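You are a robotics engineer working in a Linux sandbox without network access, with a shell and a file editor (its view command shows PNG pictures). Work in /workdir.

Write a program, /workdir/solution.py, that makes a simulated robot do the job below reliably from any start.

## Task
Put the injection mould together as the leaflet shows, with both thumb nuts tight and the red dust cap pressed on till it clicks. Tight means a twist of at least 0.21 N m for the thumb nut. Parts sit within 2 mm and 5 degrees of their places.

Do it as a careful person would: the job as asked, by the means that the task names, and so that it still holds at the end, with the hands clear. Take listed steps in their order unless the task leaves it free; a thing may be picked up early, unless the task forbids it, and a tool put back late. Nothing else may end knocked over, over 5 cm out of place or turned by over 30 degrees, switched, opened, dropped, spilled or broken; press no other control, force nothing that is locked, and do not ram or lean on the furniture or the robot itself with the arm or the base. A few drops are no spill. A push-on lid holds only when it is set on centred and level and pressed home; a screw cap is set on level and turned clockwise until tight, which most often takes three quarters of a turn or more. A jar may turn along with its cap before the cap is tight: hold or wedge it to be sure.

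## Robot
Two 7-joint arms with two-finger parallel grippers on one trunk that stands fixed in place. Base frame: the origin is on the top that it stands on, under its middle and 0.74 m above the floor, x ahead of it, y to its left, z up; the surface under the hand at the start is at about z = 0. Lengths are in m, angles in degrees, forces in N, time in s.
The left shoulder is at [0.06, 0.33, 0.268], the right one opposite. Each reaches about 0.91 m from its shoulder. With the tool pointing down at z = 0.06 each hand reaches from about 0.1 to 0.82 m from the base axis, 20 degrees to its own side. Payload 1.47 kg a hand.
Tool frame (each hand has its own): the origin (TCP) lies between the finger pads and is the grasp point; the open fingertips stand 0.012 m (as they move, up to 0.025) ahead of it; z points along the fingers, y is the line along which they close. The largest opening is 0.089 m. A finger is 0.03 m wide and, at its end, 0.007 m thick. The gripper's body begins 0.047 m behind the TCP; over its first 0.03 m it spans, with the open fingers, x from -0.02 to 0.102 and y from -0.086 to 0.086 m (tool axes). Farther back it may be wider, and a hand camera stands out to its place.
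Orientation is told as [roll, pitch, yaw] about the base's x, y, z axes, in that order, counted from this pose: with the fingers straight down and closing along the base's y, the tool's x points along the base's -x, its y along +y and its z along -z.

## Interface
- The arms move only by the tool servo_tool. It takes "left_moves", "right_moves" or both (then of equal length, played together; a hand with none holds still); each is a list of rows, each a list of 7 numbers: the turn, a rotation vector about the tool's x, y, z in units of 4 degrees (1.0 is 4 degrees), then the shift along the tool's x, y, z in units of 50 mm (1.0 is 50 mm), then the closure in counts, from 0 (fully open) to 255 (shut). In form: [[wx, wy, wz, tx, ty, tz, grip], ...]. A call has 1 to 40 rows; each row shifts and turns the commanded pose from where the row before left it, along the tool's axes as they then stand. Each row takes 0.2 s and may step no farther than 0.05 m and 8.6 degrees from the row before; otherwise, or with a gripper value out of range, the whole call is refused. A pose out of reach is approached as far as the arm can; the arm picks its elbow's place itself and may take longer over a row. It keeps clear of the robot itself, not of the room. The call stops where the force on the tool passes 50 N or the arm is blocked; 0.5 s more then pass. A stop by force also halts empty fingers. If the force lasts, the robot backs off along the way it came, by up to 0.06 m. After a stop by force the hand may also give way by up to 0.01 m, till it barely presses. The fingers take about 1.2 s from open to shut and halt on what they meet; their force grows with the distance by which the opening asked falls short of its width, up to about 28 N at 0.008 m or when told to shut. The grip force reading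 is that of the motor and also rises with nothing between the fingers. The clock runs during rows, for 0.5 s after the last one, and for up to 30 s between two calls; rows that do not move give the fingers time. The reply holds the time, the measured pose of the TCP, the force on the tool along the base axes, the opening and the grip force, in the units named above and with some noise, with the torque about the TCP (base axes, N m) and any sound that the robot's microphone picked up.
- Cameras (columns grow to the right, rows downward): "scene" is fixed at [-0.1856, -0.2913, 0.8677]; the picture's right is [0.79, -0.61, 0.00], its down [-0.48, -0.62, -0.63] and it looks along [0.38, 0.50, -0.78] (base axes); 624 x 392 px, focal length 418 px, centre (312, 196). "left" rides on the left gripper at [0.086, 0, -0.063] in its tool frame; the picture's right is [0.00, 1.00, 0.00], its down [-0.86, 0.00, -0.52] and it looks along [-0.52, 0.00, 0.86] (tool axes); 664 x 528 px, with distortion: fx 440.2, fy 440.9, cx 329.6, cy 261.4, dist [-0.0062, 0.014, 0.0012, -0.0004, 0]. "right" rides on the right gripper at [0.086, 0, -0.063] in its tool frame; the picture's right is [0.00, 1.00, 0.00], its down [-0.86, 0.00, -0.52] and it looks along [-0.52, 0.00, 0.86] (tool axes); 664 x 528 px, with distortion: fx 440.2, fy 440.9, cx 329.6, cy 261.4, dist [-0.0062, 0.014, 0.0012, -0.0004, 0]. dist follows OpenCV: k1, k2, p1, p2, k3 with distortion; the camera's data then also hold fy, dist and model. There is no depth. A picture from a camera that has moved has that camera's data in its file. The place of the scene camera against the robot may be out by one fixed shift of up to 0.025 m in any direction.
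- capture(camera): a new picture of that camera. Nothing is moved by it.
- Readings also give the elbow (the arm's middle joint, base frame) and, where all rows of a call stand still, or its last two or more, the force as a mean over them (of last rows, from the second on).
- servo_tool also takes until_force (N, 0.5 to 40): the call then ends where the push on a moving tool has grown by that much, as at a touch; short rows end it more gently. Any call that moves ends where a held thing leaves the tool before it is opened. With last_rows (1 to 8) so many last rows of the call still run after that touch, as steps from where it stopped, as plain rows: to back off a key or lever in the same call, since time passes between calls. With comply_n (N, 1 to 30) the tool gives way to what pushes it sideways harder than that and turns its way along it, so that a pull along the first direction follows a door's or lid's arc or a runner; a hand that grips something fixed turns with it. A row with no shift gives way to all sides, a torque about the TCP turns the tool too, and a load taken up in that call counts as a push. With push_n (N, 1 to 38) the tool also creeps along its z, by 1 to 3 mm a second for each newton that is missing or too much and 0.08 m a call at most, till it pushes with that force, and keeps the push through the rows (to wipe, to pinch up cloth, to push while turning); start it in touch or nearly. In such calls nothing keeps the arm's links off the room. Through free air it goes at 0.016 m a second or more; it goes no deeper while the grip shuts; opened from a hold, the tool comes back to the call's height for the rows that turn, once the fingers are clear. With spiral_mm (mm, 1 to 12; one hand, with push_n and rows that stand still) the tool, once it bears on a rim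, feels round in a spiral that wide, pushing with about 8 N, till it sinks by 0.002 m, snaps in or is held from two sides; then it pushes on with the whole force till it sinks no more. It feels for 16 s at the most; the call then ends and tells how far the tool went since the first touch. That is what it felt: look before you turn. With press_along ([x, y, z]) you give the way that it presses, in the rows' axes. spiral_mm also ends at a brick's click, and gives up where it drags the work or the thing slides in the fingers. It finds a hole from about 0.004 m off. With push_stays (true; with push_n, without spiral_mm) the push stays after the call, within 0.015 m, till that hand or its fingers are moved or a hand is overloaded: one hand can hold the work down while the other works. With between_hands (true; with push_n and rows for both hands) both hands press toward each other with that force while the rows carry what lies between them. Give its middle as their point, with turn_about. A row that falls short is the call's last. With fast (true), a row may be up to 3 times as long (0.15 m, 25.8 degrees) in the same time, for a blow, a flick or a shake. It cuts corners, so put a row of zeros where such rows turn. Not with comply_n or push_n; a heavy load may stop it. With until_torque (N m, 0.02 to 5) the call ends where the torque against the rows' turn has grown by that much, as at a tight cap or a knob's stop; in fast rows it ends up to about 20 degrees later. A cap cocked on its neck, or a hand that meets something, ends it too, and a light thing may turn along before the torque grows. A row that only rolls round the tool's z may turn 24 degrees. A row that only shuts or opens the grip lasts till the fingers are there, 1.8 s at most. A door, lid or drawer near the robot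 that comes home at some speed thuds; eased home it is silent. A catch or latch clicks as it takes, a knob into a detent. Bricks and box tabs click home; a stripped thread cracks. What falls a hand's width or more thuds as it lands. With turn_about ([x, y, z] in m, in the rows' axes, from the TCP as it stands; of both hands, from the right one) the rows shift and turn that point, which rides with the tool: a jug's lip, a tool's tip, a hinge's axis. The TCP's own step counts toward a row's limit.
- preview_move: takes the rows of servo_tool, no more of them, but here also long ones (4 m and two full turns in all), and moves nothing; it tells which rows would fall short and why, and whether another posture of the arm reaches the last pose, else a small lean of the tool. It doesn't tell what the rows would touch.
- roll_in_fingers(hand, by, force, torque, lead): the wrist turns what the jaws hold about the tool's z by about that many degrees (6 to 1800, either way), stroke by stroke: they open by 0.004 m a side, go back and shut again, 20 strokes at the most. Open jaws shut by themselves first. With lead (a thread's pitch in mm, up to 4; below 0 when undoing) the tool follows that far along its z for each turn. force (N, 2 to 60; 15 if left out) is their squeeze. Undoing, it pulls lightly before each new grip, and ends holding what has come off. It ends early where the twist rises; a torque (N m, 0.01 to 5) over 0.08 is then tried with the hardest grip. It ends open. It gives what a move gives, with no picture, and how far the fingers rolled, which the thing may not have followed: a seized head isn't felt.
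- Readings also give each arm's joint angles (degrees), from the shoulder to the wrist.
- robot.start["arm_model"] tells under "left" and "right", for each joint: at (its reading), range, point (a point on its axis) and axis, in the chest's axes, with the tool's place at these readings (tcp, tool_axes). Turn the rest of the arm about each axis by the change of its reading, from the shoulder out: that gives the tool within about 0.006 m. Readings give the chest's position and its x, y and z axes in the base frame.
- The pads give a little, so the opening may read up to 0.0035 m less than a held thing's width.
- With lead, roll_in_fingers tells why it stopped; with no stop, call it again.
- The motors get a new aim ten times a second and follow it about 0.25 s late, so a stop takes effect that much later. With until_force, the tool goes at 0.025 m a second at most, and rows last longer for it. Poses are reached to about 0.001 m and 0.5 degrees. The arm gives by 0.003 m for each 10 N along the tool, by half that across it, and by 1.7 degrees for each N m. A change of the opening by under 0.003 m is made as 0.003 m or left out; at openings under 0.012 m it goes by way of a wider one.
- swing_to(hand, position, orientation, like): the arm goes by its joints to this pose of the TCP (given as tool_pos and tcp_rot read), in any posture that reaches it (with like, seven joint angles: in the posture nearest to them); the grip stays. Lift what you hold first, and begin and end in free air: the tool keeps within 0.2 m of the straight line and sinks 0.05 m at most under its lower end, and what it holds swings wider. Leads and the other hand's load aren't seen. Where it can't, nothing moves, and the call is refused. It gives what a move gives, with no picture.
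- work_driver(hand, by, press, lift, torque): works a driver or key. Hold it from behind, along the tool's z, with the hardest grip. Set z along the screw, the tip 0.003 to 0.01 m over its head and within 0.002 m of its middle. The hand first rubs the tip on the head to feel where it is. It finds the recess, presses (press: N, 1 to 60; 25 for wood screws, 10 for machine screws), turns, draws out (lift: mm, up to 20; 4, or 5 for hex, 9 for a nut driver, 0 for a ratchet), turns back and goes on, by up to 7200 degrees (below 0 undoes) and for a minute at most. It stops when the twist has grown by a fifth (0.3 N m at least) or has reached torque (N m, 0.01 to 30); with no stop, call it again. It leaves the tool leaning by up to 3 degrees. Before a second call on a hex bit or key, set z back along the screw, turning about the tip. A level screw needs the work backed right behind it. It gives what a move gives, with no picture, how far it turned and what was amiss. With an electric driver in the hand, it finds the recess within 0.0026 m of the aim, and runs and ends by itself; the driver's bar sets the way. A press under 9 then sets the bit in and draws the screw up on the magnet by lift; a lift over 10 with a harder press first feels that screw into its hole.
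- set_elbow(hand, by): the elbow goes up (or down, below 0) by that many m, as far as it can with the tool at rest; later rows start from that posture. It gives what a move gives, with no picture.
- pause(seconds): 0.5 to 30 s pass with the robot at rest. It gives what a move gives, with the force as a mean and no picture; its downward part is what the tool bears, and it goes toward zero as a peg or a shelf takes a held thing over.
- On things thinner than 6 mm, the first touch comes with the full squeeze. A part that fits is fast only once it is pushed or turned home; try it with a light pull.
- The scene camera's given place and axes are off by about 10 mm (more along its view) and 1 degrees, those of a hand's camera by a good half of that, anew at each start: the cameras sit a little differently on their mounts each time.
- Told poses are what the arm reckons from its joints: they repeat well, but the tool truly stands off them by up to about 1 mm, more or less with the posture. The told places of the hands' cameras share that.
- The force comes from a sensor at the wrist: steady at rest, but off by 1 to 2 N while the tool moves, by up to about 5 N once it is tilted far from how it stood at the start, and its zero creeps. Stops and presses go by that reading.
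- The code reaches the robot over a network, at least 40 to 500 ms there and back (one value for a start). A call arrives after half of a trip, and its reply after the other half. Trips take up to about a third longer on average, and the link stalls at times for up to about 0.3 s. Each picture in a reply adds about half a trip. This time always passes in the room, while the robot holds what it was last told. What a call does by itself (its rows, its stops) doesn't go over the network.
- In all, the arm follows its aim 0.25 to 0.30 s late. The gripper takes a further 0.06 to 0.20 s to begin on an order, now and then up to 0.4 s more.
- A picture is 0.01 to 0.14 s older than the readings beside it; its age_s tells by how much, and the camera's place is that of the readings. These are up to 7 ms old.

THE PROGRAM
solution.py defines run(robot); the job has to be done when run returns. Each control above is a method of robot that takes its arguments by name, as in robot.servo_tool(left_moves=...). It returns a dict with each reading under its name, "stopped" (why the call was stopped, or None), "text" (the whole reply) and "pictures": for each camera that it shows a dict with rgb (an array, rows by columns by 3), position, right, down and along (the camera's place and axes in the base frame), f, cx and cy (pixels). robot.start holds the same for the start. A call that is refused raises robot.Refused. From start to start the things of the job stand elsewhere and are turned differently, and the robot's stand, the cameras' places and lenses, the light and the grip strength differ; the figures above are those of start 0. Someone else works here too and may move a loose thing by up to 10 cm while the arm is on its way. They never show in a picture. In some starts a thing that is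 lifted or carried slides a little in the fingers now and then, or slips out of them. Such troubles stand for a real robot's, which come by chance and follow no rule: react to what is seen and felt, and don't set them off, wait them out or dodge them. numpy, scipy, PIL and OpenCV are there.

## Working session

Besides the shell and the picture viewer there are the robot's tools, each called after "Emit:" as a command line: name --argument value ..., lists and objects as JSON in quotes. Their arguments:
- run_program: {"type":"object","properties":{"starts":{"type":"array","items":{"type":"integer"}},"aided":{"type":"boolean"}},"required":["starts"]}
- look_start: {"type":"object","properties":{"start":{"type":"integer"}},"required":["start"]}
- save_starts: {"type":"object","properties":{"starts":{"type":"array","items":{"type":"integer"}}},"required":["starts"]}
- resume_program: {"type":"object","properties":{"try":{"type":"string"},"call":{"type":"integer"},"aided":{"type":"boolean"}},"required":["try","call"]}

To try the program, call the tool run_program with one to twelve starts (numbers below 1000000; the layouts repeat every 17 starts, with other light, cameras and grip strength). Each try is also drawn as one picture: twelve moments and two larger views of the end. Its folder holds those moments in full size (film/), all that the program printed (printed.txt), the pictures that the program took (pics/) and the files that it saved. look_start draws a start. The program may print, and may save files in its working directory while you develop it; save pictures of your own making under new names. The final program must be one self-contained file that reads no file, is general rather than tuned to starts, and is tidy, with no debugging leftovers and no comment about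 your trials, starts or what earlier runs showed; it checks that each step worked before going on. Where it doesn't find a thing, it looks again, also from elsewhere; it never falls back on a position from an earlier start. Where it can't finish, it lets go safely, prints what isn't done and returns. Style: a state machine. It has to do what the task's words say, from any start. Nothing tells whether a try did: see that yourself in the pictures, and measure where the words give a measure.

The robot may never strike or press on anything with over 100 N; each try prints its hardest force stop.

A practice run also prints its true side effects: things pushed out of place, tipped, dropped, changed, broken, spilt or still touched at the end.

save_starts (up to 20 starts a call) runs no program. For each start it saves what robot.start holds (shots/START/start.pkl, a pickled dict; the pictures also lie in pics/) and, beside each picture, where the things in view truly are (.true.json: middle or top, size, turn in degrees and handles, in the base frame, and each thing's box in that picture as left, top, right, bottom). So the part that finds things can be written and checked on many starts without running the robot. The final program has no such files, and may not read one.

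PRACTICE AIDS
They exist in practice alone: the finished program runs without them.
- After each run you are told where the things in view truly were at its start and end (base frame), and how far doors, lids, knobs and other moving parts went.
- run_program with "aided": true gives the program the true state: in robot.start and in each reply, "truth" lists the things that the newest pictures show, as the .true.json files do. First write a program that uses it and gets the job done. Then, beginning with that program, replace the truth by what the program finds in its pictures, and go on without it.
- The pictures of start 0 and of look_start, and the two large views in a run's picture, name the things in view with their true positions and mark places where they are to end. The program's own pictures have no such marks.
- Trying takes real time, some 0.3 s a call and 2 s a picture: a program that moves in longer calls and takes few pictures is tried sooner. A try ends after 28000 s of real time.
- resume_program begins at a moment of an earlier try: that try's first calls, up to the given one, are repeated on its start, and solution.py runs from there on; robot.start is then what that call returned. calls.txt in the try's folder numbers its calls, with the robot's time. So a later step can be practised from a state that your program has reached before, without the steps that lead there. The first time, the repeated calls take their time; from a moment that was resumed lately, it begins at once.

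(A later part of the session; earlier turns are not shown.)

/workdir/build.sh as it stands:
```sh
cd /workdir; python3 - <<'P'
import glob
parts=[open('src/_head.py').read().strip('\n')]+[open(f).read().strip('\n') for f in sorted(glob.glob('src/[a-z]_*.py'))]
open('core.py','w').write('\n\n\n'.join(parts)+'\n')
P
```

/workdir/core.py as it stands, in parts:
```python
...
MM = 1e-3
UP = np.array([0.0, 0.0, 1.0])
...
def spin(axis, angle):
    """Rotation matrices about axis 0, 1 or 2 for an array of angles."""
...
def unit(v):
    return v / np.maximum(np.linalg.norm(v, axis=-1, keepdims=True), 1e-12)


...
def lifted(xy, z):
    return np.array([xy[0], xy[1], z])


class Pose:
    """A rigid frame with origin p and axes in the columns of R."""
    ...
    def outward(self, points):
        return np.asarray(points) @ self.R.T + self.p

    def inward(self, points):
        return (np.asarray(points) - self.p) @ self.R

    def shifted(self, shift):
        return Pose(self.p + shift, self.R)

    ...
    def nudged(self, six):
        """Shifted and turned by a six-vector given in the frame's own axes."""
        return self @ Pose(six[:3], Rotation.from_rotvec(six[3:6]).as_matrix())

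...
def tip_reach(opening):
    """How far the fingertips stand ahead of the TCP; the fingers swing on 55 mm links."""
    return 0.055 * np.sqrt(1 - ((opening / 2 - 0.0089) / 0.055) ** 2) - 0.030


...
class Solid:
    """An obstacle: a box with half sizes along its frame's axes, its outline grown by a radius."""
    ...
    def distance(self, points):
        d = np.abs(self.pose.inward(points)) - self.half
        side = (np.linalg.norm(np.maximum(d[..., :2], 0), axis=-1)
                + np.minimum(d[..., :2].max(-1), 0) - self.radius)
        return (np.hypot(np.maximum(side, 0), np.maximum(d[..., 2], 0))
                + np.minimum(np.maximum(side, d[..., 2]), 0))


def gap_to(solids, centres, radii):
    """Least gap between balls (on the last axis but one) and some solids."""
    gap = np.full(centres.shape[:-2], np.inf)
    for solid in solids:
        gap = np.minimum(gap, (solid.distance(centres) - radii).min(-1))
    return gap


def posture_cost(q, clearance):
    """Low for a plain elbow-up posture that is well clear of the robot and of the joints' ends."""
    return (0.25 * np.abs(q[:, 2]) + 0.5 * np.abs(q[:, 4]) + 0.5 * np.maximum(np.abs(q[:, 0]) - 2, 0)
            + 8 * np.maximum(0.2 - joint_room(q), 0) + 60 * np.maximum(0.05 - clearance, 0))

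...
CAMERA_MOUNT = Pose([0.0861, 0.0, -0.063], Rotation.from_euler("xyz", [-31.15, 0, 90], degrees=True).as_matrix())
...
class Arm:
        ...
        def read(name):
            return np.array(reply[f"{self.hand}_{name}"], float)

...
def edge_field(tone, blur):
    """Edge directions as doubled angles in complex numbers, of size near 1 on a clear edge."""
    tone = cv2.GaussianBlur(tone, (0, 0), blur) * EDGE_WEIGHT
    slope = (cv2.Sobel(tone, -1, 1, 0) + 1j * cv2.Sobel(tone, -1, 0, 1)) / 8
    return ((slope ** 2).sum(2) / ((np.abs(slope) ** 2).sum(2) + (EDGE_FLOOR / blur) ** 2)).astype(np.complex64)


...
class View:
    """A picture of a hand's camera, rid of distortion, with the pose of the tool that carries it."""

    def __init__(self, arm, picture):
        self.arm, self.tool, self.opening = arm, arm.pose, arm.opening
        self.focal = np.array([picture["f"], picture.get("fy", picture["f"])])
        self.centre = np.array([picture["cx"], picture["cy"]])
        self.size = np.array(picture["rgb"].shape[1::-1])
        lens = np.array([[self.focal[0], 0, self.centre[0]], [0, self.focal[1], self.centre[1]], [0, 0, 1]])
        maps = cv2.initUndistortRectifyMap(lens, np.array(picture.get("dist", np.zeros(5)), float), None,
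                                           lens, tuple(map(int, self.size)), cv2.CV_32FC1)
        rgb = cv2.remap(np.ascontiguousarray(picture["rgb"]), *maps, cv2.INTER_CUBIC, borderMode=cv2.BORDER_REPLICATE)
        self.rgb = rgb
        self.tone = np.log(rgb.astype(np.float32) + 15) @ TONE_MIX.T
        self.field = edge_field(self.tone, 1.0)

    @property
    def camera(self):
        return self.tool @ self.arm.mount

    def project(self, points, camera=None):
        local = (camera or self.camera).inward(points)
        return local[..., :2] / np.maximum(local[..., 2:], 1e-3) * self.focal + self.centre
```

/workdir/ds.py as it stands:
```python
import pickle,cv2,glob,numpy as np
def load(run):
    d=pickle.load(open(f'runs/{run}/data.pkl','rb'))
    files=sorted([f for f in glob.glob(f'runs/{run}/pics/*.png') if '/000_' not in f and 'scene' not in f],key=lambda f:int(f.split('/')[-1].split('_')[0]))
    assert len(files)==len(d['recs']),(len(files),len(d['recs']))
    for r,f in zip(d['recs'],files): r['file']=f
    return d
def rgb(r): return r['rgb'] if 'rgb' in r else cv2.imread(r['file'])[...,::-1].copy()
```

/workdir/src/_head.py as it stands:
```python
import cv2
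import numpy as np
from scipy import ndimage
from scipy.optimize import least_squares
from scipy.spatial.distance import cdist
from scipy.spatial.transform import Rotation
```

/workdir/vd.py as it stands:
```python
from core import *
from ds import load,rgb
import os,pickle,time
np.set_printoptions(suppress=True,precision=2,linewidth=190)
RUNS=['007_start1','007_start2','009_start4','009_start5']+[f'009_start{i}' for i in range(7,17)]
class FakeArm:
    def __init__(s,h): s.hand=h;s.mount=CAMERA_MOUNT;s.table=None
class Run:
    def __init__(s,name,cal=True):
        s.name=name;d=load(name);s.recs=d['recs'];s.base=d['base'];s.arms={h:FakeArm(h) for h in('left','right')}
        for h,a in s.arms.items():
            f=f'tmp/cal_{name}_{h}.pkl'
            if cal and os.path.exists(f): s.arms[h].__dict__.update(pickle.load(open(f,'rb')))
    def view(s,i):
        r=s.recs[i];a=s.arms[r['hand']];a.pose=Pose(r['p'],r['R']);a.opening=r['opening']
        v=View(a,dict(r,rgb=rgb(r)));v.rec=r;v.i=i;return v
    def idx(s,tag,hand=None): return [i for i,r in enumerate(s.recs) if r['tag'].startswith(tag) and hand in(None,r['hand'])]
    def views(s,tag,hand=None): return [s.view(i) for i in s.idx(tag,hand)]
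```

```bash
cd /workdir && python3 - <<'E'
s=open('src/b_room.py').read()
s=s.replace('''                + np.minimum(np.maximum(side, d[..., 2]), 0))

''','''                + np.minimum(np.maximum(side, d[..., 2]), 0))

    def hides(self, points, eye):
        """Whether the solid lies between each point and an eye."""
        start = self.pose.inward(points)
        way = self.pose.inward(eye) - start + 1e-12
        reach = self.half + (self.radius, self.radius, 0) - 0.1 * MM
        cuts = np.stack([(-reach - start) / way, (reach - start) / way])
        enter, leave = np.maximum(cuts.min(0).max(-1), 0), np.minimum(cuts.max(0).min(-1), 1)
        if not self.radius:
            return enter < leave
        nearest = np.clip(-(start * way)[..., :2].sum(-1) / (way[..., :2] ** 2).sum(-1), enter, leave)
        return (enter < leave) & (np.linalg.norm((start + nearest[..., None] * way)[..., :2], axis=-1) < reach[0])

''',1)
open('src/b_room.py','w').write(s)
E
cat > src/d_view.py <<'E'
# --------------------------------------------------------------------------
# Pictures: projection, edges and colours
# --------------------------------------------------------------------------
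TONE_MIX = np.array([[1 / 3, 1 / 3, 1 / 3], [1, 0, -1], [-0.5, 1, -0.5]], np.float32)
EDGE_WEIGHT = np.array([1.0, 2.0, 2.0], np.float32)
EDGE_FLOOR = 0.02


def edge_field(tone):
    """Edge directions as doubled angles in complex numbers, of size near 1 on a clear edge."""
    tone = cv2.GaussianBlur(tone, (0, 0), 1.0) * EDGE_WEIGHT
    slope = (cv2.Sobel(tone, -1, 1, 0) + 1j * cv2.Sobel(tone, -1, 0, 1)) / 8
    return ((slope ** 2).sum(2) / ((np.abs(slope) ** 2).sum(2) + EDGE_FLOOR ** 2)).astype(np.complex64)


def sample(image, pixels):
    """Values between the pixels of an image, for a two-dimensional array of places."""
    return cv2.remap(image, pixels.astype(np.float32), None, cv2.INTER_LINEAR, borderMode=cv2.BORDER_REPLICATE)


class View:
    """A picture of a hand's camera, rid of distortion, with the pose of the tool that carries it."""

    def __init__(self, arm, picture):
        self.arm, self.tool, self.opening = arm, arm.pose, arm.opening
        self.focal = np.array([picture["f"], picture.get("fy", picture["f"])])
        self.centre = np.array([picture["cx"], picture["cy"]])
        self.size = np.array(picture["rgb"].shape[1::-1])
        lens = np.array([[self.focal[0], 0, self.centre[0]], [0, self.focal[1], self.centre[1]], [0, 0, 1]])
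        maps = cv2.initUndistortRectifyMap(lens, np.array(picture.get("dist", np.zeros(5)), float), None,
                                           lens, self.size.tolist(), cv2.CV_32FC1)
        self.rgb = cv2.remap(np.ascontiguousarray(picture["rgb"]), *maps, cv2.INTER_CUBIC,
                             borderMode=cv2.BORDER_REPLICATE)
        self.tone = np.log(self.rgb.astype(np.float32) + 15) @ TONE_MIX.T
        self.field = edge_field(self.tone)
        self.mask_fingers()

    @property
    def camera(self):
        return self.tool @ self.arm.mount

    def project(self, points, camera=None, zoom=1.0):
        local = (camera or self.camera).inward(points)
        return local[..., :2] / np.maximum(local[..., 2:], 1e-3) * self.focal * zoom * self.arm.zoom + self.centre

    def mask_fingers(self):
        """Mark the pixels that the fingers may cover with 1, and the picture's border with 2."""
        self.cover = np.zeros(self.size[::-1], np.uint8)
        pad, tip = self.opening / 2, tip_reach(self.opening)
        for side in (-1, 1):
            corners = [(x, side * (pad + out * MM), tip - back * MM) for x in (-0.017, 0.017)
                       for out, back in ((-1, -1), (9, -1), (20, 18), (42, 50), (-4, 50))]
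            pixels = self.project(self.tool.outward(corners)).astype(np.int32)
            cv2.fillConvexPoly(self.cover, cv2.convexHull(pixels), 1)
        cv2.rectangle(self.cover, (0, 0), (self.size - 1).tolist(), 2, 5)

    def at(self, image, pixels):
        column, row = np.moveaxis(np.clip(np.rint(pixels), 0, self.size - 1).astype(int), -1, 0)
        return image[row, column]

    def sees(self, points, pixels):
        """Whether points lie in the picture and not behind a finger."""
        cover = self.at(self.cover, pixels)
        between = np.abs((points - self.tool.p) @ self.tool.R[:, 1]) < self.opening / 2 - 0.5 * MM
        return (cover == 0) | ((cover == 1) & between)

    def normals(self, points, tangents):
        """The pixels of points on a curve, and the curve's normals there."""
        pixels = self.project(points)
        along = unit(self.project(points + 0.1 * MM * tangents) - pixels)
        return pixels, along[..., ::-1] * (1, -1)

    def edges_near(self, pixels, normals, reach):
        """The clearest edge across each normal within some pixels, and how clear it is."""
        offsets = np.arange(-reach - 3, reach + 3.01, 0.5)
        places = pixels[:, None] + offsets[:, None] * normals[:, None]
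        aside = normals[:, None, ::-1] * (1, -1)
        profile = sum(sample(self.tone, places + k * aside) for k in (-1, 0, 1)) / 3
        slope = 2 * ndimage.gaussian_filter1d(profile * EDGE_WEIGHT, 1.6, axis=1, order=1)
        slope, offsets = np.linalg.norm(slope, axis=2)[:, 5:-5], offsets[6:-6]
        before, here, after = slope[:, :-2], slope[:, 1:-1], slope[:, 2:]
        clearness = here / (here + 2 * EDGE_FLOOR) * (here >= before) * (here >= after)
        best = np.arange(len(pixels)), (clearness * (1 - 0.5 * (offsets / reach) ** 2)).argmax(1)
        between = 0.25 * (before - after) / np.minimum(before - 2 * here + after, -1e-9)
        return pixels + (offsets[best[1]] + np.clip(between[best], -0.5, 0.5))[:, None] * normals, clearness[best]
E
cat > src/e_shape.py <<'E'
# --------------------------------------------------------------------------
# Shapes, and finding them in pictures
# --------------------------------------------------------------------------
class Shape:
    """A thing's form in mm over its foot: round tiers (radius, low, high) or a slab (x, y, z sizes),
    with further rims (x, y, z, radius) that show as edges."""

    def __init__(self, tiers=(), slab=None, rims=(), spacing=2.0):
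        self.tiers, self.spacing = np.array(tiers).reshape(-1, 3) * MM, spacing * MM
        self.blocks = [((low + high) / 2, (0, 0, (high - low) / 2), radius) for radius, low, high in self.tiers]
        circles = [*np.array(rims).reshape(-1, 4) * MM]
        circles += [(0, 0, z, radius) for radius, *ends in self.tiers for z in ends]
        curves = []
        for x, y, z, radius in circles:
            angle = np.linspace(0, 2 * np.pi, int(2 * np.pi * radius / self.spacing), endpoint=False)
            turns = spin(2, angle)
            curves.append(((x, y, z) + radius * turns[..., 0], turns[..., 1]))
        if slab:
            half = np.array(slab) / 2 * MM
            self.blocks.append((half[2], half, 0.0))
            corners = half * [(1, 1, 2), (-1, 1, 2), (-1, -1, 2), (1, -1, 2)]
            curves += [self.line(a, b) for a, b in zip(corners, np.roll(corners, 1, 0))]
        self.curves = tuple(map(np.concatenate, zip(*curves)))
        self.height = self.curves[0][:, 2].max()

    def line(self, a, b):
        points = np.linspace(a, b, int(np.linalg.norm(b - a) / self.spacing) + 3)[1:-1]
        return points, np.tile(unit(b - a), (len(points), 1))

    def solids(self, pose):
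        return [Solid(pose @ Pose(UP * middle), half, radius) for middle, half, radius in self.blocks]

    def outline(self, pose, eye, others=()):
        """Points and tangents, in the shape's frame, of the edges that an eye can see."""
        x, y, _ = pose.inward(eye)
        curves = [self.curves]
        for radius, low, high in self.tiers:
            for side in (-1, 1):
                foot = radius * spin(2, np.arctan2(y, x) + side * np.arccos(min(radius / np.hypot(x, y), 1)))[:, 0]
                curves.append(self.line(lifted(foot, low), lifted(foot, high)))
        points, tangents = map(np.concatenate, zip(*curves))
        for solid in [*self.solids(pose), *others]:
            shown = ~solid.hides(pose.outward(points), eye)
            points, tangents = points[shown], tangents[shown]
        return points, tangents


def match_edges(shape, pose, view, reach, others):
    """Outline points with the picture's edges next to them: points, pixels, normals, weights."""
    points, tangents = shape.outline(pose, view.camera.p, others)
    pixels, normals = view.normals(pose.outward(points), tangents @ pose.R.T)
    seen = view.sees(pose.outward(points), pixels)
    if not seen.any():
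        return points[seen], pixels[seen], normals[seen], np.zeros(0)
    edges, clearness = view.edges_near(pixels[seen], normals[seen], reach)
    return points[seen], edges, normals[seen], clearness


def fit(shape, pose, views, freedoms, reaches=(4, 2), others=(), calibrate=False):
    """Shift and turn a pose along some of the six base freedoms till its outline lies on the edges.
    With calibrate, the mount of the camera that took the views is adjusted too."""
    arm, freedoms = views[0].arm, list(freedoms)

    def moved(x):
        six = np.zeros(6)
        six[freedoms] = x[:len(freedoms)]
        return Pose(pose.p + six[:3] * MM, Rotation.from_rotvec(six[3:] * 0.01).as_matrix() @ pose.R)

    def mount(x):
        return arm.mount.nudged(x[-7:-1] * np.repeat([MM, 0.004], 3))

    def misses(x):
        placed, out = moved(x), [0.02 * x]
        for view, (points, edges, normals, clearness) in zip(views, matches):
            pixels = view.project(placed.outward(points), view.tool @ mount(x) if calibrate else None, 1+x[-1]*ZOOMFREE if calibrate else 1)
            out.append(clearness * ((pixels - edges) * normals).sum(1))
        return np.concatenate(out)

    for reach in reaches:
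        matches = [match_edges(shape, pose, view, reach, others) for view in views]
        x = least_squares(misses, np.zeros(len(freedoms) + 7 * calibrate), loss="cauchy", f_scale=reach / 6,
                          ftol=1e-4).x
        pose = moved(x)
        if calibrate:
            arm.mount = mount(x)
            arm.zoom *= 1+x[-1]*ZOOMFREE
    return pose
ZOOMFREE=0.002

def support(shape, pose, view, shifts=np.zeros((1, 3)), others=()):
    """For each shift of a pose: how well the picture bears its outline out, and the share in sight."""
    points, tangents = shape.outline(pose, view.camera.p, others)
    if not len(points):
        return np.zeros(len(shifts)), np.zeros(len(shifts))
    normals = view.normals(pose.outward(points), tangents @ pose.R.T)[1]
    points = pose.outward(points) + shifts[:, None]
    pixels = view.project(points)
    seen = view.sees(points, pixels)
    agreement = (view.at(view.field, pixels) * (normals @ (1, -1j)) ** 2).real
    return (agreement * seen).sum(1) / np.maximum(seen.sum(1), 1), seen.mean(1)
E
sh build.sh; sed -i 's/s.table=None/s.table=None;s.zoom=1.0/' vd.py; cat >> vd.py <<'E'
def draw(v,items,crop=None,sc=2,others=()):
    im=cv2.resize(v.rgb[...,::-1],None,fx=sc,fy=sc,interpolation=cv2.INTER_CUBIC);allp=[]
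    for sh,pose in items:
        P,T=sh.outline(pose,v.camera.p,others);P=pose.outward(P);px=v.project(P);ok=v.sees(P,px);allp.append(px)
        for p,o in zip(px,ok): cv2.circle(im,tuple(int(c) for c in np.clip((p+.5)*sc-.5,-1e4,1e4)*8),6,(0,255,0) if o else (0,0,255),-1,cv2.LINE_AA,3)
    if crop:
        c=(np.concatenate(allp).mean(0)+.5)*sc;im=cv2.getRectSubPix(im,(crop,crop),(float(int(c[0]))+.5,float(int(c[1]))+.5))
    return im[::-1,::-1].copy()
def tile(ims,cols,out='tmp/m.png'):
    ims=list(ims)
    while len(ims)%cols: ims.append(ims[0]*0)
    cv2.imwrite(out,np.vstack([np.hstack(ims[i:i+cols]) for i in range(0,len(ims),cols)]))
E
cat > t15.py <<'E'
from vd import *
import core
BASE=Shape(slab=(72,200,30),rims=[(0,s*27,30,18.2) for s in(1,-1)]+[(a*16,s*56,30,7.2) for s in(1,-1) for a in(1,-1)],spacing=3)
studs=lambda p:[Solid(p@Pose([0,s*.083,.05]),[0,0,.018],.005) for s in(1,-1)]
for n in RUNS:
  for h in('left','right'):
    out=[]
    for zf in(0,0.002):
        core.ZOOMFREE=zf
        R=Run(n,False);V=R.views('calib',h);a=R.arms[h];t=time.time()
        p=fit(BASE,Pose(R.base+[.003,-.002,0]),V,(0,1,5),(24,24,12,6,3,2,2),studs(Pose(R.base)),True)
        res=np.concatenate([((v.project(p.outward(m[0]))-m[1])*m[2]).sum(1) for v in V for m in[match_edges(BASE,p,v,2,studs(p))]])
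        d=a.mount.p-CAMERA_MOUNT.p;rv=np.degrees(Rotation.from_matrix(CAMERA_MOUNT.R.T@a.mount.R).as_rotvec())
        out.append(f"{(p.p-R.base)[:2]*1e3} {np.degrees(p.heading):5.2f} m{(d*1e3).round(1)} z{a.zoom:.4f} r{np.median(np.abs(res)):.3f}")
        if zf==0: pickle.dump(dict(mount=a.mount,base=p),open(f'tmp/cal_{n}_{h}.pkl','wb'))
    print(n[4:],h[0],len(V),' | '.join(out),f'{time.time()-t:.1f}s')
tile([draw(v,[(BASE,p)],sc=1) for v in V],3)
E
python3 t15.py
```

```text
start1 l 6 [-0.58 -0.04] -7.45 m[-5.1 15.9  2.6] z1.0000 r0.249 | [-0.57 -0.04] -7.51 m[-5.3 15.9  2.9] z0.9983 r0.248 0.3s
start1 r 6 [-0.42 -0.23]  5.45 m[-7.1 -6.6  6.8] z1.0000 r0.287 | [-0.42 -0.23]  5.33 m[-7.1 -6.4  6.9] z0.9994 r0.285 0.2s
start2 l 6 [-0.01  0.35] 25.46 m[ -9.7 -33.1   1.3] z1.0000 r0.223 | [-0.02  0.35] 26.15 m[-10.3 -33.9   1.6] z0.9984 r0.225 0.3s
start2 r 6 [ 0.54 -0.46]  9.37 m[ -7.6 -19.4  -3.3] z1.0000 r0.443 | [ 0.54 -0.5 ]  7.46 m[ -7.2 -16.7  -3.2] z0.9987 r0.450 0.5s
start4 l 6 [0.12 0.78]  1.77 m[-2.1 -2.8  6.1] z1.0000 r0.232 | [0.13 0.8 ]  0.80 m[-2.4 -1.3  6.9] z0.9958 r0.236 0.2s
start4 r 6 [-0.04  0.01] -6.02 m[3.6 4.6 2.8] z1.0000 r0.269 | [-0.04  0.01] -6.55 m[3.3 5.5 3.2] z0.9978 r0.268 0.3s
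start5 l 6 [ 0.57 -0.34] -0.16 m[-4.7 -1.3  1.4] z1.0000 r0.241 | [ 0.57 -0.34] -0.34 m[-4.7 -1.1  1.5] z0.9995 r0.239 0.3s
start5 r 6 [ 0.08 -0.24] -14.39 m[-1.1 12.8 -7.5] z1.0000 r0.317 | [ 0.09 -0.23] -16.58 m[-1.1 16.  -8.6] z1.0059 r0.321 0.3s
start7 l 6 [0.11 0.4 ] 17.92 m[ -5.1 -27.5  -6.6] z1.0000 r0.232 | [0.11 0.4 ] 18.65 m[ -5.8 -28.4  -5.8] z0.9960 r0.225 0.2s
start7 r 6 [-0.28 -0.45] -14.57 m[ 2.6 25.1 -3.7] z1.0000 r0.329 | [-0.28 -0.44] -14.64 m[ 2.7 25.3 -4. ] z1.0019 r0.331 0.3s
start8 l 6 [-0.47  0.23]  9.35 m[ -2.3 -18.    3.8] z1.0000 r0.272 | [-0.47  0.24]  9.11 m[ -2.4 -17.6   4.2] z0.9980 r0.265 0.3s
start8 r 6 [ 0.31 -0.41] -3.24 m[-2.   8.1 -5.1] z1.0000 r0.255 | [ 0.31 -0.41] -3.27 m[-2.2  8.2 -4.8] z0.9984 r0.254 0.2s
start9 l 6 [ 0.48 -0.25]  5.14 m[ 3.4 -7.5  0.7] z1.0000 r0.232 | [ 0.48 -0.25]  4.93 m[ 3.5 -7.2  0.5] z1.0013 r0.234 0.3s
start9 r 6 [ 0.03 -0.4 ] -18.00 m[-4.2 24.4  1.3] z1.0000 r0.483 | [ 0.04 -0.35] -18.24 m[-4.8 24.7  2.3] z0.9948 r0.478 0.3s
start10 l 6 [ 0.96 -0.31]  8.50 m[ -6.  -10.5   5.8] z1.0000 r0.316 | [ 0.96 -0.31]  8.60 m[ -6.  -10.6   5.7] z1.0004 r0.317 0.3s
start10 r 6 [-0.08 -0.14] -3.89 m[-4.4  0.9  4.5] z1.0000 r0.224 | [-0.08 -0.15] -3.21 m[-4.2 -0.   4.1] z1.0021 r0.227 0.2s
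start11 l 6 [-0.04  0.46] -4.61 m[3.7 9.3 3.9] z1.0000 r0.287 | [-0.04  0.46] -4.54 m[3.9 9.2 3.7] z1.0012 r0.285 0.3s
start11 r 6 [-0.57 -0.38] 12.88 m[  3.  -19.4  -9.1] z1.0000 r0.323 | [-0.57 -0.38] 13.07 m[  2.7 -19.7  -8.6] z0.9974 r0.325 0.3s
start12 l 6 [-0.22 -0.5 ]  8.42 m[  0.3 -14.9  -0.9] z1.0000 r0.285 | [-0.23 -0.5 ]  8.17 m[  0.2 -14.5  -0.4] z0.9974 r0.278 0.3s
start12 r 6 [0.33 0.79] 12.17 m[-11.4 -21.7   2.2] z1.0000 r0.424 | [0.36 0.78] 10.79 m[-11.3 -19.7   3.4] z0.9940 r0.400 0.3s
start13 l 6 [0.22 0.32] 10.44 m[-12.2 -14.   11.7] z1.0000 r0.454 | [0.22 0.31]  8.72 m[-11.6 -11.9  11. ] z1.0044 r0.452 0.4s
start13 r 6 [0.48 0.88] -14.62 m[-4.1 25.1  0. ] z1.0000 r0.197 | [0.48 0.88] -14.87 m[-4.1 25.5 -0.1] z1.0009 r0.198 0.3s
start14 l 4 [0.04 0.06]  0.20 m[  0.2  -3.1 -11.1] z1.0000 r0.222 | [0.04 0.05]  0.53 m[  0.   -3.5 -10.9] z0.9988 r0.220 0.3s
start14 r 6 [0.35 0.07] -18.22 m[-11.7  24.5  11.7] z1.0000 r0.362 | [0.36 0.06] -17.81 m[-11.5  23.9  11.7] z1.0001 r0.362 0.3s
start15 l 6 [-0.21 -0.31]  3.28 m[ 2.1 -5.4  2.4] z1.0000 r0.213 | [-0.21 -0.32]  3.35 m[ 2.  -5.5  2.6] z0.9986 r0.207 0.2s
start15 r 6 [ 0.63 -0.02]  6.95 m[  2.2 -11.8  -4.5] z1.0000 r0.323 | [ 0.63 -0.02]  6.12 m[  1.9 -10.4  -3.4] z0.9944 r0.311 0.3s
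start16 l 6 [-0.18  0.68] -1.30 m[ 3.7 -5.1 -0.1] z1.0000 r0.554 | [-0.14  0.68] -5.48 m[3.4 1.4 0.7] z0.9959 r0.545 0.3s
start16 r 6 [ 0.05 -0.18]  5.22 m[-0.3 -7.6 -3.4] z1.0000 r0.495 | [ 0.02 -0.15]  4.47 m[-1.1 -6.3 -1.5] z0.9902 r0.453 0.2s
```

```bash
cd /workdir && python3 - <<'E'
s=open('t15.py').read()
s=s.replace("""        p=fit(BASE,Pose(R.base+[.003,-.002,0]),V,(0,1,5),(24,24,12,6,3,2,2),studs(Pose(R.base)),True)
""","""        V+=[v for v in R.views('survey',h) if support(BASE,Pose(R.base),v)[1][0]>0.8 and np.linalg.norm(v.camera.p-R.base)<0.5]
        p=fit(BASE,Pose(R.base+[.003,-.002,0]),V,(0,1,5),(24,24,12,6,3,2,2,1.5),studs(Pose(R.base)),True)
""")
s=s.replace("m{(d*1e3).round(1)}","m{(d*1e3).round(1)}{rv.round(1)}")
open('t15.py','w').write(s)
E
python3 t15.py
```

```text
start1 l 9 [-0.54 -0.12] -0.17 m[-3.6  5.5  2.7][-0.7 -0.2  0.1] z1.0000 r0.251 | [-0.54 -0.12] -0.16 m[-3.6  5.5  2.7][-0.7 -0.2  0.1] z1.0003 r0.254 0.6s
start1 r 7 [-0.4  -0.19] -0.00 m[-6.7  0.9  6.9][ 0.3 -0.4  0.1] z1.0000 r0.312 | [-0.4  -0.19]  0.00 m[-6.7  0.9  6.8][ 0.3 -0.4  0.1] z1.0004 r0.309 0.5s
start2 l 9 [0.07 0.32]  0.16 m[-2.4  2.4  1.6][ 0.4 -0.   0.2] z1.0000 r0.312 | [0.07 0.32]  0.16 m[-2.5  2.4  1.6][ 0.4 -0.   0.2] z0.9996 r0.315 0.6s
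start2 r 6 [ 0.54 -0.41] 11.66 m[ -8.3 -22.5  -3.2][ -0.5   5.5 -10.2] z1.0000 r0.428 | [ 0.54 -0.41] 12.18 m[ -8.4 -23.3  -3.4][ -0.5   5.8 -10.6] z1.0015 r0.428 0.8s
start4 l 9 [0.14 0.83]  0.02 m[-1.7 -0.   6.3][ 0.  -0.3  0.3] z1.0000 r0.287 | [0.13 0.84]  0.01 m[-2.  -0.1  6.8][ 0.  -0.3  0.3] z0.9976 r0.287 0.6s
start4 r 7 [-0.09 -0.01]  0.05 m[ 3.7 -4.6  3. ][0.2 0.1 0.4] z1.0000 r0.300 | [-0.09 -0.02]  0.05 m[ 4.1 -4.7  2.5][0.2 0.1 0.4] z1.0028 r0.302 0.5s
start5 l 8 [ 0.59 -0.35] -0.05 m[-4.5 -1.7  1.6][0.1 0.2 0.4] z1.0000 r0.293 | [ 0.58 -0.35] -0.04 m[-4.6 -1.7  1.9][0.1 0.2 0.4] z0.9984 r0.287 0.5s
start5 r 8 [ 0.08 -0.31]  0.05 m[-0.5 -8.8 -7.6][-0.2  0.6 -0.7] z1.0000 r0.373 | [ 0.08 -0.31]  0.04 m[-0.7 -8.8 -7.4][-0.2  0.5 -0.7] z0.9989 r0.372 0.5s
start7 l 8 [0.06 0.43]  0.08 m[ 0.  -1.  -6.4][-0.2  0.4 -0.3] z1.0000 r0.350 | [0.04 0.43]  0.12 m[-0.2 -1.  -5.8][-0.2  0.4 -0.3] z0.9974 r0.328 0.5s
start7 r 8 [-0.2  -0.67]  0.12 m[ 6.   2.1 -3.8][-0.  -0.3 -0.4] z1.0000 r0.389 | [-0.19 -0.67]  0.11 m[ 6.1  2.1 -4. ][-0.  -0.3 -0.4] z1.0012 r0.393 0.6s
start8 l 8 [-0.43  0.36] -0.35 m[-0.6 -4.   3.8][ 0.4 -0.1  0.1] z1.0000 r0.326 | [-0.43  0.36] -0.35 m[-0.6 -4.   3.8][ 0.4 -0.1  0.1] z1.0000 r0.325 0.6s
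start8 r 8 [ 0.31 -0.4 ]  0.21 m[-1.7  3.2 -5.1][ 0.5 -0.2 -0. ] z1.0000 r0.279 | [ 0.31 -0.4 ]  0.21 m[-1.7  3.2 -5.2][ 0.5 -0.2 -0. ] z1.0006 r0.279 0.5s
start9 l 7 [ 0.44 -0.3 ] -0.07 m[3.7 0.6 0.7][ 0.   0.3 -0.3] z1.0000 r0.250 | [ 0.45 -0.28] -0.11 m[ 4.3  0.6 -0.3][ 0.   0.3 -0.3] z1.0057 r0.242 0.5s
start9 r 9 [ 0.27 -0.59] -0.17 m[-0.4 -2.2  1. ][ 0.5  0.9 -0.1] z1.0000 r0.606 | [ 0.29 -0.6 ] -0.18 m[ 0.1 -2.2  0.1][ 0.5  0.9 -0.1] z1.0044 r0.601 0.6s
start10 l 8 [ 0.95 -0.37] -0.03 m[-5.1  1.6  6. ][-0.1  0.3 -0.4] z1.0000 r0.362 | [ 0.96 -0.38] -0.02 m[-4.9  1.6  5.4][-0.1  0.3 -0.4] z1.0027 r0.353 0.5s
start10 r 8 [-0.09 -0.18]  0.03 m[-4.5 -4.2  4.4][-0.1  0.9  0.5] z1.0000 r0.262 | [-0.1  -0.17]  0.03 m[-4.6 -4.2  4.5][-0.1  0.9  0.5] z0.9995 r0.261 0.5s
start11 l 8 [-0.07  0.46]  0.05 m[4.1 2.  3.9][0.2 0.5 0.6] z1.0000 r0.318 | [-0.05  0.46]  0.04 m[4.5 2.  3. ][0.2 0.5 0.6] z1.0044 r0.294 0.6s
start11 r 8 [-0.56 -0.15] -0.47 m[ 5.1  1.7 -8.8][0.2 0.3 0.2] z1.0000 r0.405 | [-0.54 -0.17] -0.20 m[  6.6   1.7 -12.1][ 0.3  0.4 -0.1] z1.0162 r0.370 0.5s
start12 l 8 [-0.26 -0.4 ]  0.04 m[ 1.8 -2.3 -0.9][ 0.3 -0.  -0.1] z1.0000 r0.336 | [-0.27 -0.41]  0.06 m[ 1.6 -2.3 -0.5][ 0.2 -0.  -0.1] z0.9983 r0.334 0.5s
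start12 r 8 [0.49 0.75]  0.23 m[-8.3 -5.7  2.5][-0.3  0.3  0.4] z1.0000 r0.471 | [0.5  0.75]  0.23 m[-8.2 -5.7  2.2][-0.3  0.3  0.4] z1.0015 r0.469 0.6s
start13 l 8 [0.24 0.37]  0.35 m[-10.5  -0.7  11.8][-0.1  0.3 -0.2] z1.0000 r0.512 | [0.25 0.37]  0.09 m[-10.   -0.4  10.6][-0.1  0.2  0. ] z1.0065 r0.511 0.6s
start13 r 8 [0.12 0.8 ]  0.20 m[-0.5  3.2 -0.1][-0.3  0.1 -0.1] z1.0000 r0.241 | [0.12 0.8 ]  0.20 m[-0.5  3.2 -0.1][-0.3  0.1 -0.1] z0.9999 r0.241 0.6s
start14 l 4 [0.04 0.06]  0.44 m[  0.1  -3.4 -11.1][ 0.6 -0.1 -0.2] z1.0000 r0.221 | [0.05 0.05]  0.81 m[ -0.   -4.  -10.9][ 0.6  0.1 -0.5] z0.9987 r0.220 0.5s
start14 r 8 [ 0.56 -0.05] -0.13 m[-7.6  0.1 11.5][-0.1 -0.1  0.9] z1.0000 r0.427 | [ 0.53 -0.04] -0.15 m[-7.9  0.1 12.1][-0.1 -0.1  0.9] z0.9974 r0.426 0.6s
start15 l 6 [-0.21 -0.32]  3.52 m[ 2.1 -5.8  2.4][ 0.5  1.8 -2.1] z1.0000 r0.213 | [-0.21 -0.32]  3.57 m[ 2.  -5.9  2.6][ 0.5  1.9 -2.1] z0.9988 r0.211 0.5s
start15 r 9 [ 0.67 -0.08] -0.10 m[ 3.  -0.8 -4.6][-0.2  0.  -0. ] z1.0000 r0.340 | [ 0.65 -0.07] -0.12 m[ 2.4 -0.8 -3.7][-0.2  0.   0. ] z0.9951 r0.334 0.6s
start16 l 8 [-0.17  0.76] -0.35 m[ 3.6 -6.5 -0.2][-0.3 -0.1  0.4] z1.0000 r0.561 | [-0.18  0.75] -0.34 m[ 3.5 -6.5 -0.1][-0.3 -0.1  0.4] z0.9992 r0.556 0.5s
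start16 r 8 [ 0.06 -0.14]  0.17 m[ 0.3 -0.1 -3.2][-0.1 -0.3  0.5] z1.0000 r0.507 | [ 0.05 -0.13]  0.17 m[ 0.2 -0.1 -3.1][-0.1 -0.3  0.5] z0.9994 r0.507 0.5s
```

View /workdir/tmp/m.png

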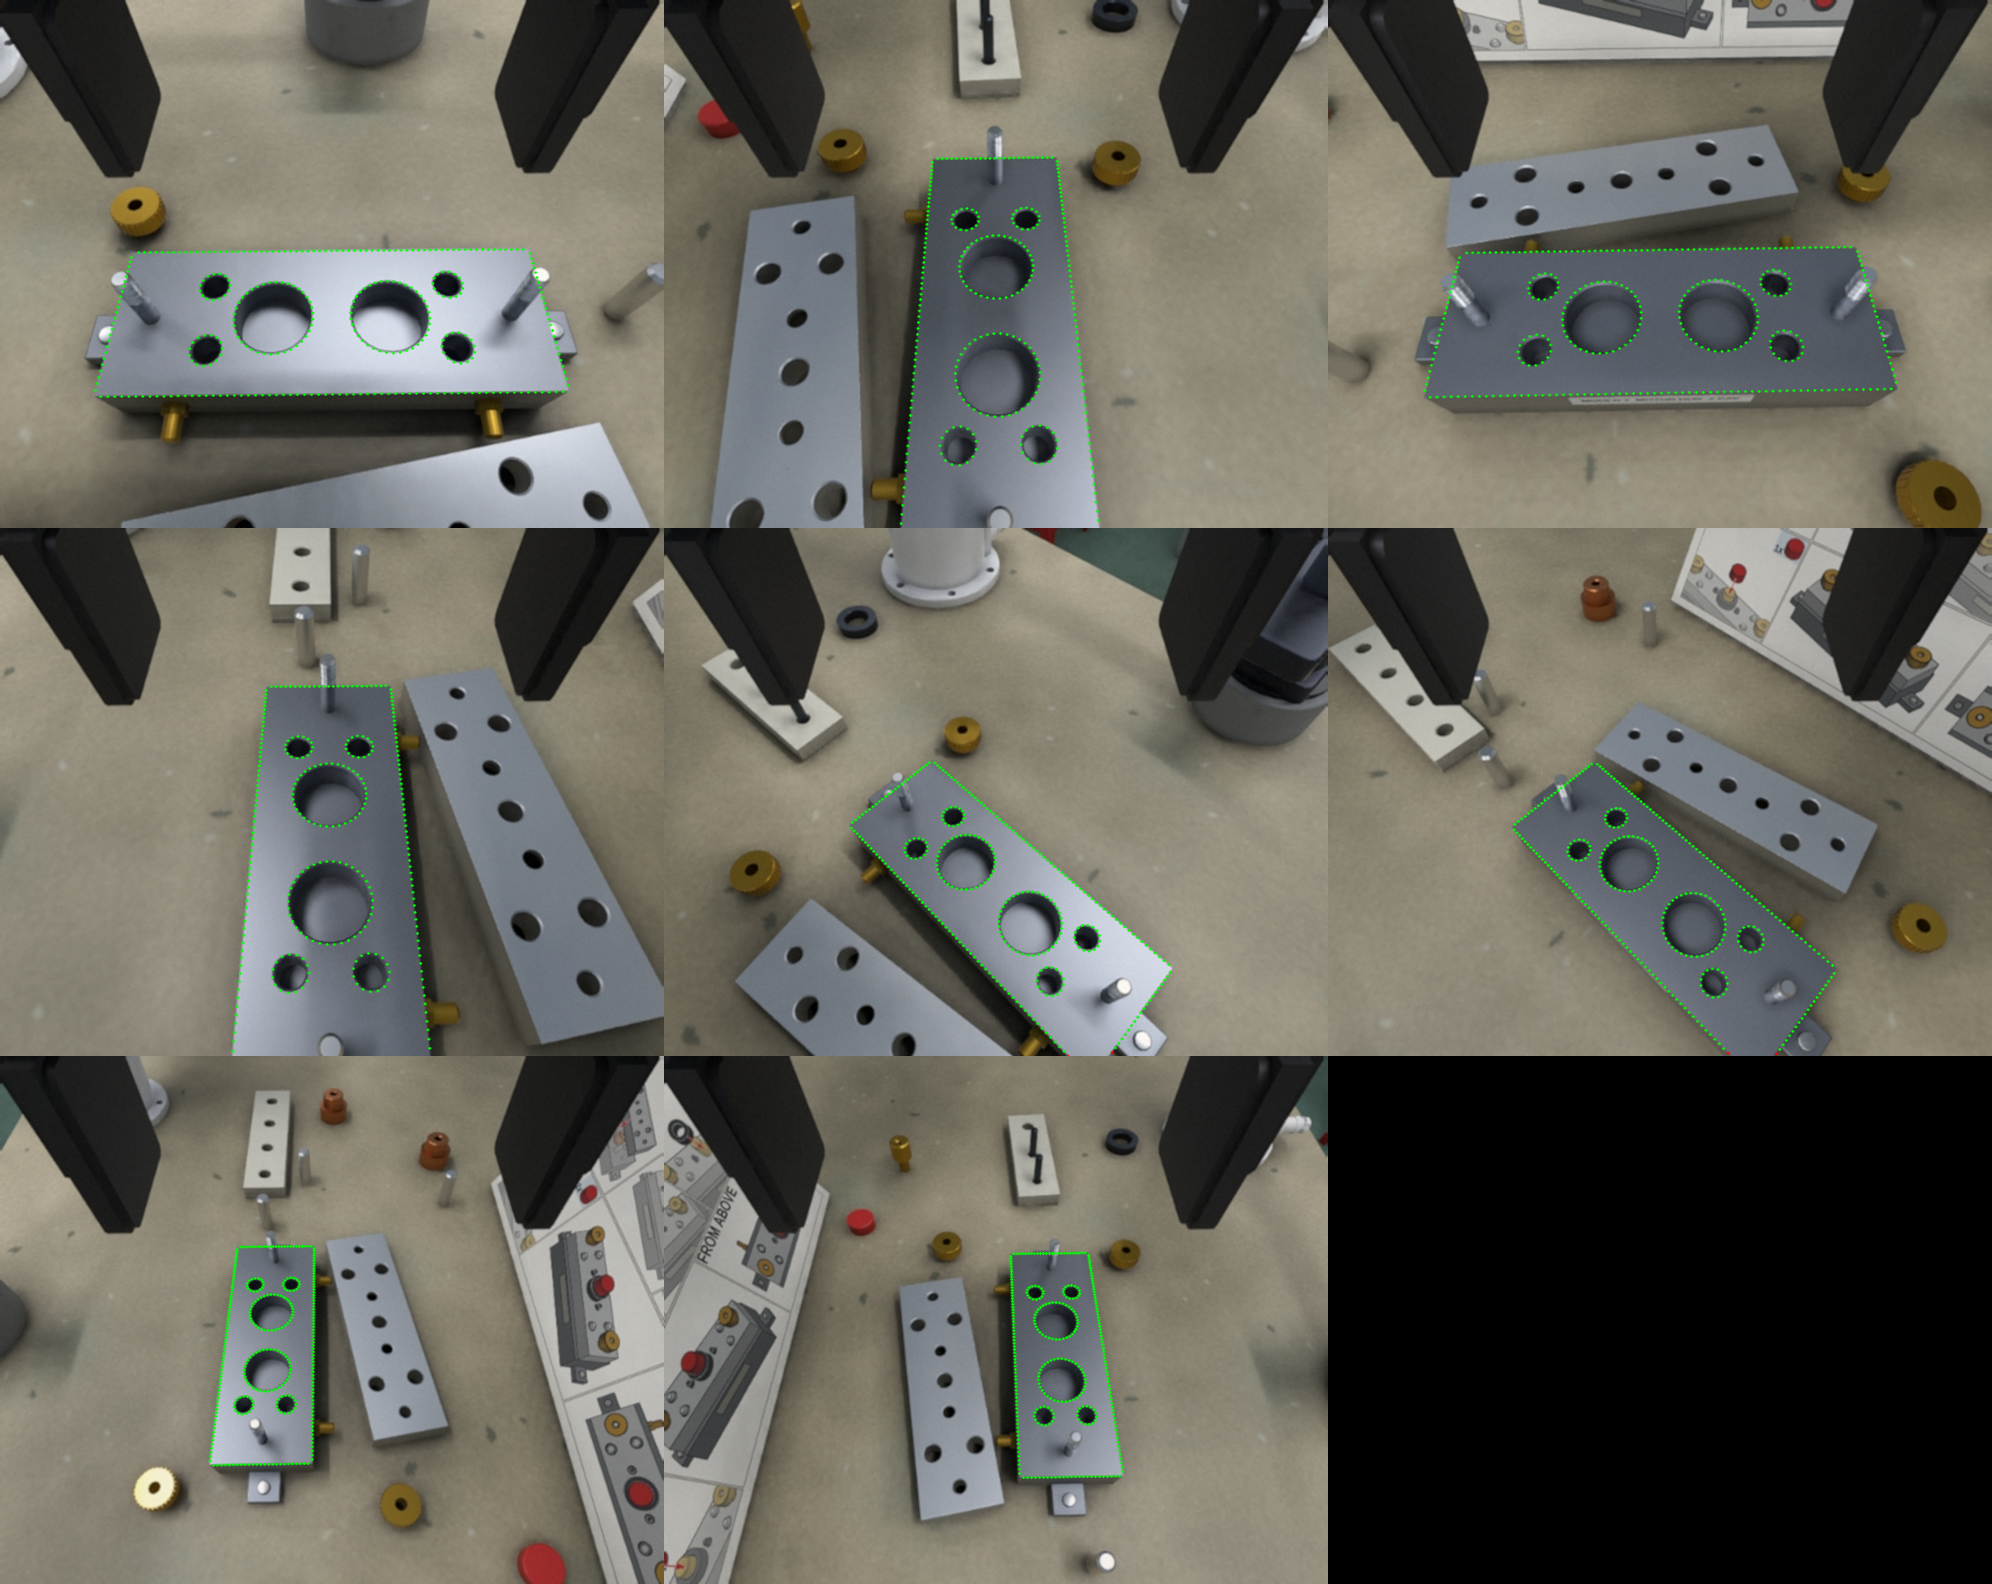

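```bash
cd /workdir && python3 - <<'E'
s=open('src/e_shape.py').read()
a=s.index('def fit(');b=s.index('def support(')
s=s[:a]+'''def fit(shape, pose, views, freedoms, reaches=(4, 2), others=()):
    """Shift and turn a pose along some of the base's six freedoms till its outline lies on the edges."""
    def moved(x):
        six = np.zeros(6)
        six[list(freedoms)] = x
        return Pose(pose.p + six[:3] * MM, Rotation.from_rotvec(six[3:] * 0.01).as_matrix() @ pose.R)

    def misses(x):
        placed = moved(x)
        return np.concatenate([0.03 * x] + [
            clearness * ((view.project(placed.outward(points)) - edges) * normals).sum(1)
            for view, (points, edges, normals, clearness) in zip(views, matches)])

    for reach in reaches:
        matches = [match_edges(shape, pose, view, reach, others) for view in views]
        pose = moved(least_squares(misses, np.zeros(len(freedoms)), loss="cauchy", f_scale=reach / 6, ftol=1e-4).x)
    return pose


def calibrate(shape, views, found):
    """The camera mount and the flat pose of a thing that best explain where each view alone found it."""
    spots = shape.curves[0][::8]
    shown = [view.project(pose.outward(spots)) for view, pose in zip(views, found)]
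    seen = [view.sees(pose.outward(spots), pixels) for view, pose, pixels in zip(views, found, shown)]

    def unpack(x):
        return (CAMERA_MOUNT.nudged(x[:6] * np.repeat([0.006, 0.008], 3)),
                Pose(lifted(found[0].p[:2] + 0.05 * x[6:8], 0), spin(2, found[0].heading + 0.1 * x[8])))

    def misses(x):
        mount, pose = unpack(x)
        return np.concatenate([x] + [0.3 * (view.project(pose.outward(spots), view.tool @ mount) - pixels)[ok].ravel()
                                     for view, pixels, ok in zip(views, shown, seen)])

    solution = least_squares(misses, np.zeros(9), loss="soft_l1")
    return *unpack(solution.x), np.abs(solution.fun[9:]).mean() / 0.3


'''+s[b:]
open('src/e_shape.py','w').write(s)
s=open('src/d_view.py').read()
s=s.replace(", zoom=1.0):","):").replace(" * zoom * self.arm.zoom","")
open('src/d_view.py','w').write(s)
E
sh build.sh; cat > t15.py <<'E'
from vd import *
BASE=Shape(slab=(72,200,30),rims=[(0,s*27,30,18.2) for s in(1,-1)]+[(a*16,s*56,30,7.2) for s in(1,-1) for a in(1,-1)],spacing=3)
def square(reach,step):
    s=np.arange(-reach,reach+1e-9,step);return np.stack([*np.meshgrid(s,s),np.zeros((len(s),)*2)],-1).reshape(-1,3)
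for n in RUNS+['007_start0','007_start3']:
  for h in('left','right'):
        R=Run(n,False);V=R.views('calib',h);a=R.arms[h];t=time.time()
        V+=[v for v in R.views('survey',h) if support(BASE,Pose(R.base),v)[1][0]>0.8 and np.linalg.norm(v.camera.p-R.base)<0.45]
        F=[];S=[]
        for v in V:
            sh=square(.03,.0015);cands=[]
            for dz in(-.01,0,.01):
                p=Pose(R.base+UP*dz);s,seen=support(BASE,p,v,sh);p=p.shifted(sh[s.argmax()])
                p=fit(BASE,p,[v],range(6),(8,4,2,2));cands.append((support(BASE,p,v)[0][0],p))
            s,p=max(cands,key=lambda c:c[0]);F.append(p);S.append(s)
        m,p,e=calibrate(BASE,V,F)
        d=m.p-CAMERA_MOUNT.p;rv=np.degrees(Rotation.from_matrix(CAMERA_MOUNT.R.T@m.R).as_rotvec())
        pickle.dump(dict(mount=m,base=p),open(f'tmp/cal_{n}_{h}.pkl','wb'))
        print(n[4:],h[0],len(V),f"{(p.p-R.base)[:2]*1e3} {np.degrees(p.heading):5.2f} m{(d*1e3).round(1)}{rv.round(1)} e{e:.2f}",'%.2f %.2f'%(min(S),max(S)),f'{time.time()-t:.1f}s')
E
python3 t15.py
```

```text
start1 l 8 [-0.56 -0.08]  0.02 m[-3.3  5.4  2.8][-0.7 -0.1 -0. ] e0.21 0.86 0.96 1.7s
start1 r 6 [-0.41 -0.18]  0.27 m[-6.6  0.2  6.8][ 0.3 -0.2 -0.1] e0.18 0.86 0.95 1.3s
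start2 l 8 [0.1  0.35]  0.17 m[-2.3  2.5  1.5][ 0.3 -0.   0.1] e0.26 0.86 0.95 1.8s
start2 r 6 [ 0.52 -0.57] -0.03 m[-5.7 -6.1 -4.1][-0.3 -0.6 -0.2] e0.28 0.00 0.93 1.3s
start4 l 8 [0.13 0.81]  0.22 m[-1.6 -0.2  6.3][-0.  -0.2  0.1] e0.24 0.85 0.94 1.7s
start4 r 6 [-0.08 -0.02]  0.32 m[ 4.  -5.   2.9][0.1 0.2 0.2] e0.18 0.82 0.93 1.4s
start5 l 8 [ 0.64 -0.35]  0.00 m[-4.3 -1.7  1.4][0.1 0.2 0.3] e0.24 0.86 0.94 1.8s
start5 r 8 [ 0.15 -0.29] -0.05 m[-0.5 -8.7 -7.7][-0.2  0.5 -0.6] e0.28 0.84 0.94 1.7s
start7 l 8 [0.13 0.42]  0.02 m[ 0.  -1.  -6.4][-0.2  0.4 -0.2] e0.28 0.86 0.95 1.7s
start7 r 8 [-0.17 -0.67]  0.05 m[ 6.   2.2 -3.8][-0.  -0.4 -0.3] e0.29 0.84 0.95 1.8s
start8 l 8 [-0.43  0.35] -0.33 m[-0.5 -4.2  3.6][ 0.4 -0.1  0.1] e0.28 0.84 0.95 1.6s
start8 r 8 [ 0.32 -0.39]  0.20 m[-1.6  3.1 -5.2][ 0.5 -0.2  0. ] e0.23 0.87 0.95 1.8s
start9 l 6 [ 0.45 -0.29] -0.47 m[3.9 1.2 0.6][-0.   0.1  0. ] e0.14 0.85 0.93 1.4s
start9 r 8 [ 0.24 -0.59] -0.20 m[ 0.1 -1.6  1.1][ 0.4  0.8 -0.1] e0.34 0.81 0.94 1.8s
start10 l 8 [ 0.98 -0.37]  0.01 m[-4.8  1.6  5.8][-0.2  0.3 -0.4] e0.25 0.85 0.94 1.8s
start10 r 8 [-0.07 -0.17]  0.11 m[-4.3 -4.   4.3][-0.2  0.9  0.4] e0.26 0.85 0.94 1.8s
start11 l 8 [-0.09  0.46]  0.14 m[4.2 2.2 3.9][0.2 0.5 0.5] e0.19 0.84 0.96 1.8s
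start11 r 7 [-0.6  -0.18] -0.10 m[ 5.6  1.1 -8.9][ 0.1  0.5 -0.1] e0.28 0.85 0.96 1.5s
start12 l 8 [-0.23 -0.42]  0.00 m[ 1.9 -2.3 -0.9][ 0.2 -0.  -0.1] e0.23 0.85 0.95 1.7s
start12 r 8 [0.44 0.76]  0.13 m[-8.2 -5.4  2.3][-0.3  0.2  0.5] e0.35 0.86 0.94 1.7s
start13 l 8 [0.2  0.32]  0.33 m[-10.4  -0.3  11.7][-0.1  0.2 -0.2] e0.35 0.83 0.95 1.7s
start13 r 8 [0.15 0.79]  0.17 m[-0.4  3.1 -0.2][-0.3  0.1 -0.1] e0.21 0.86 0.95 1.6s
start14 l 4 [0.01 0.04]  0.30 m[  0.7  -3.4 -10.9][ 0.5 -0.1 -0. ] e0.14 0.85 0.93 0.9s
start14 r 8 [ 0.57 -0.03]  0.03 m[-7.4  0.1 11.3][-0.1 -0.1  0.8] e0.26 0.84 0.95 1.7s
start15 l 6 [-0.22 -0.29]  0.83 m[ 2.5 -1.3  2.4][0.4 0.4 0.2] e0.13 0.85 0.93 1.3s
start15 r 8 [ 0.64 -0.1 ] -0.06 m[ 3.3 -0.9 -4.7][-0.3  0.1 -0. ] e0.30 0.85 0.96 1.7s
start16 l 8 [-0.15  0.66] -0.21 m[ 4.1 -6.7 -0.3][-0.4 -0.1  0.3] e0.44 0.82 0.93 1.7s
start16 r 8 [ 0.1 -0.2]  0.32 m[ 0.2 -0.2 -3.6][-0.  -0.3  0.4] e0.34 0.84 0.93 1.7s
start0 l 8 [-0.09  0.81]  0.32 m[  6.6  -5.4 -11.1][-0.6  0.5 -0.5] e0.29 0.84 0.95 1.7s
start0 r 6 [-0.32  0.18]  0.08 m[3.3 5.7 3.1][-0.  0. -0.] e0.25 0.84 0.93 1.3s
start3 l 7 [0.11 0.82] -0.12 m[ 3.7 -0.7 -4.4][ 0.1  0.2 -0.2] e0.22 0.85 0.93 1.4s
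start3 r 8 [0.38 0.53]  0.04 m[-2.3 -0.4  4.9][0.1 0.4 0. ] e0.37 0.86 0.94 1.7s
```

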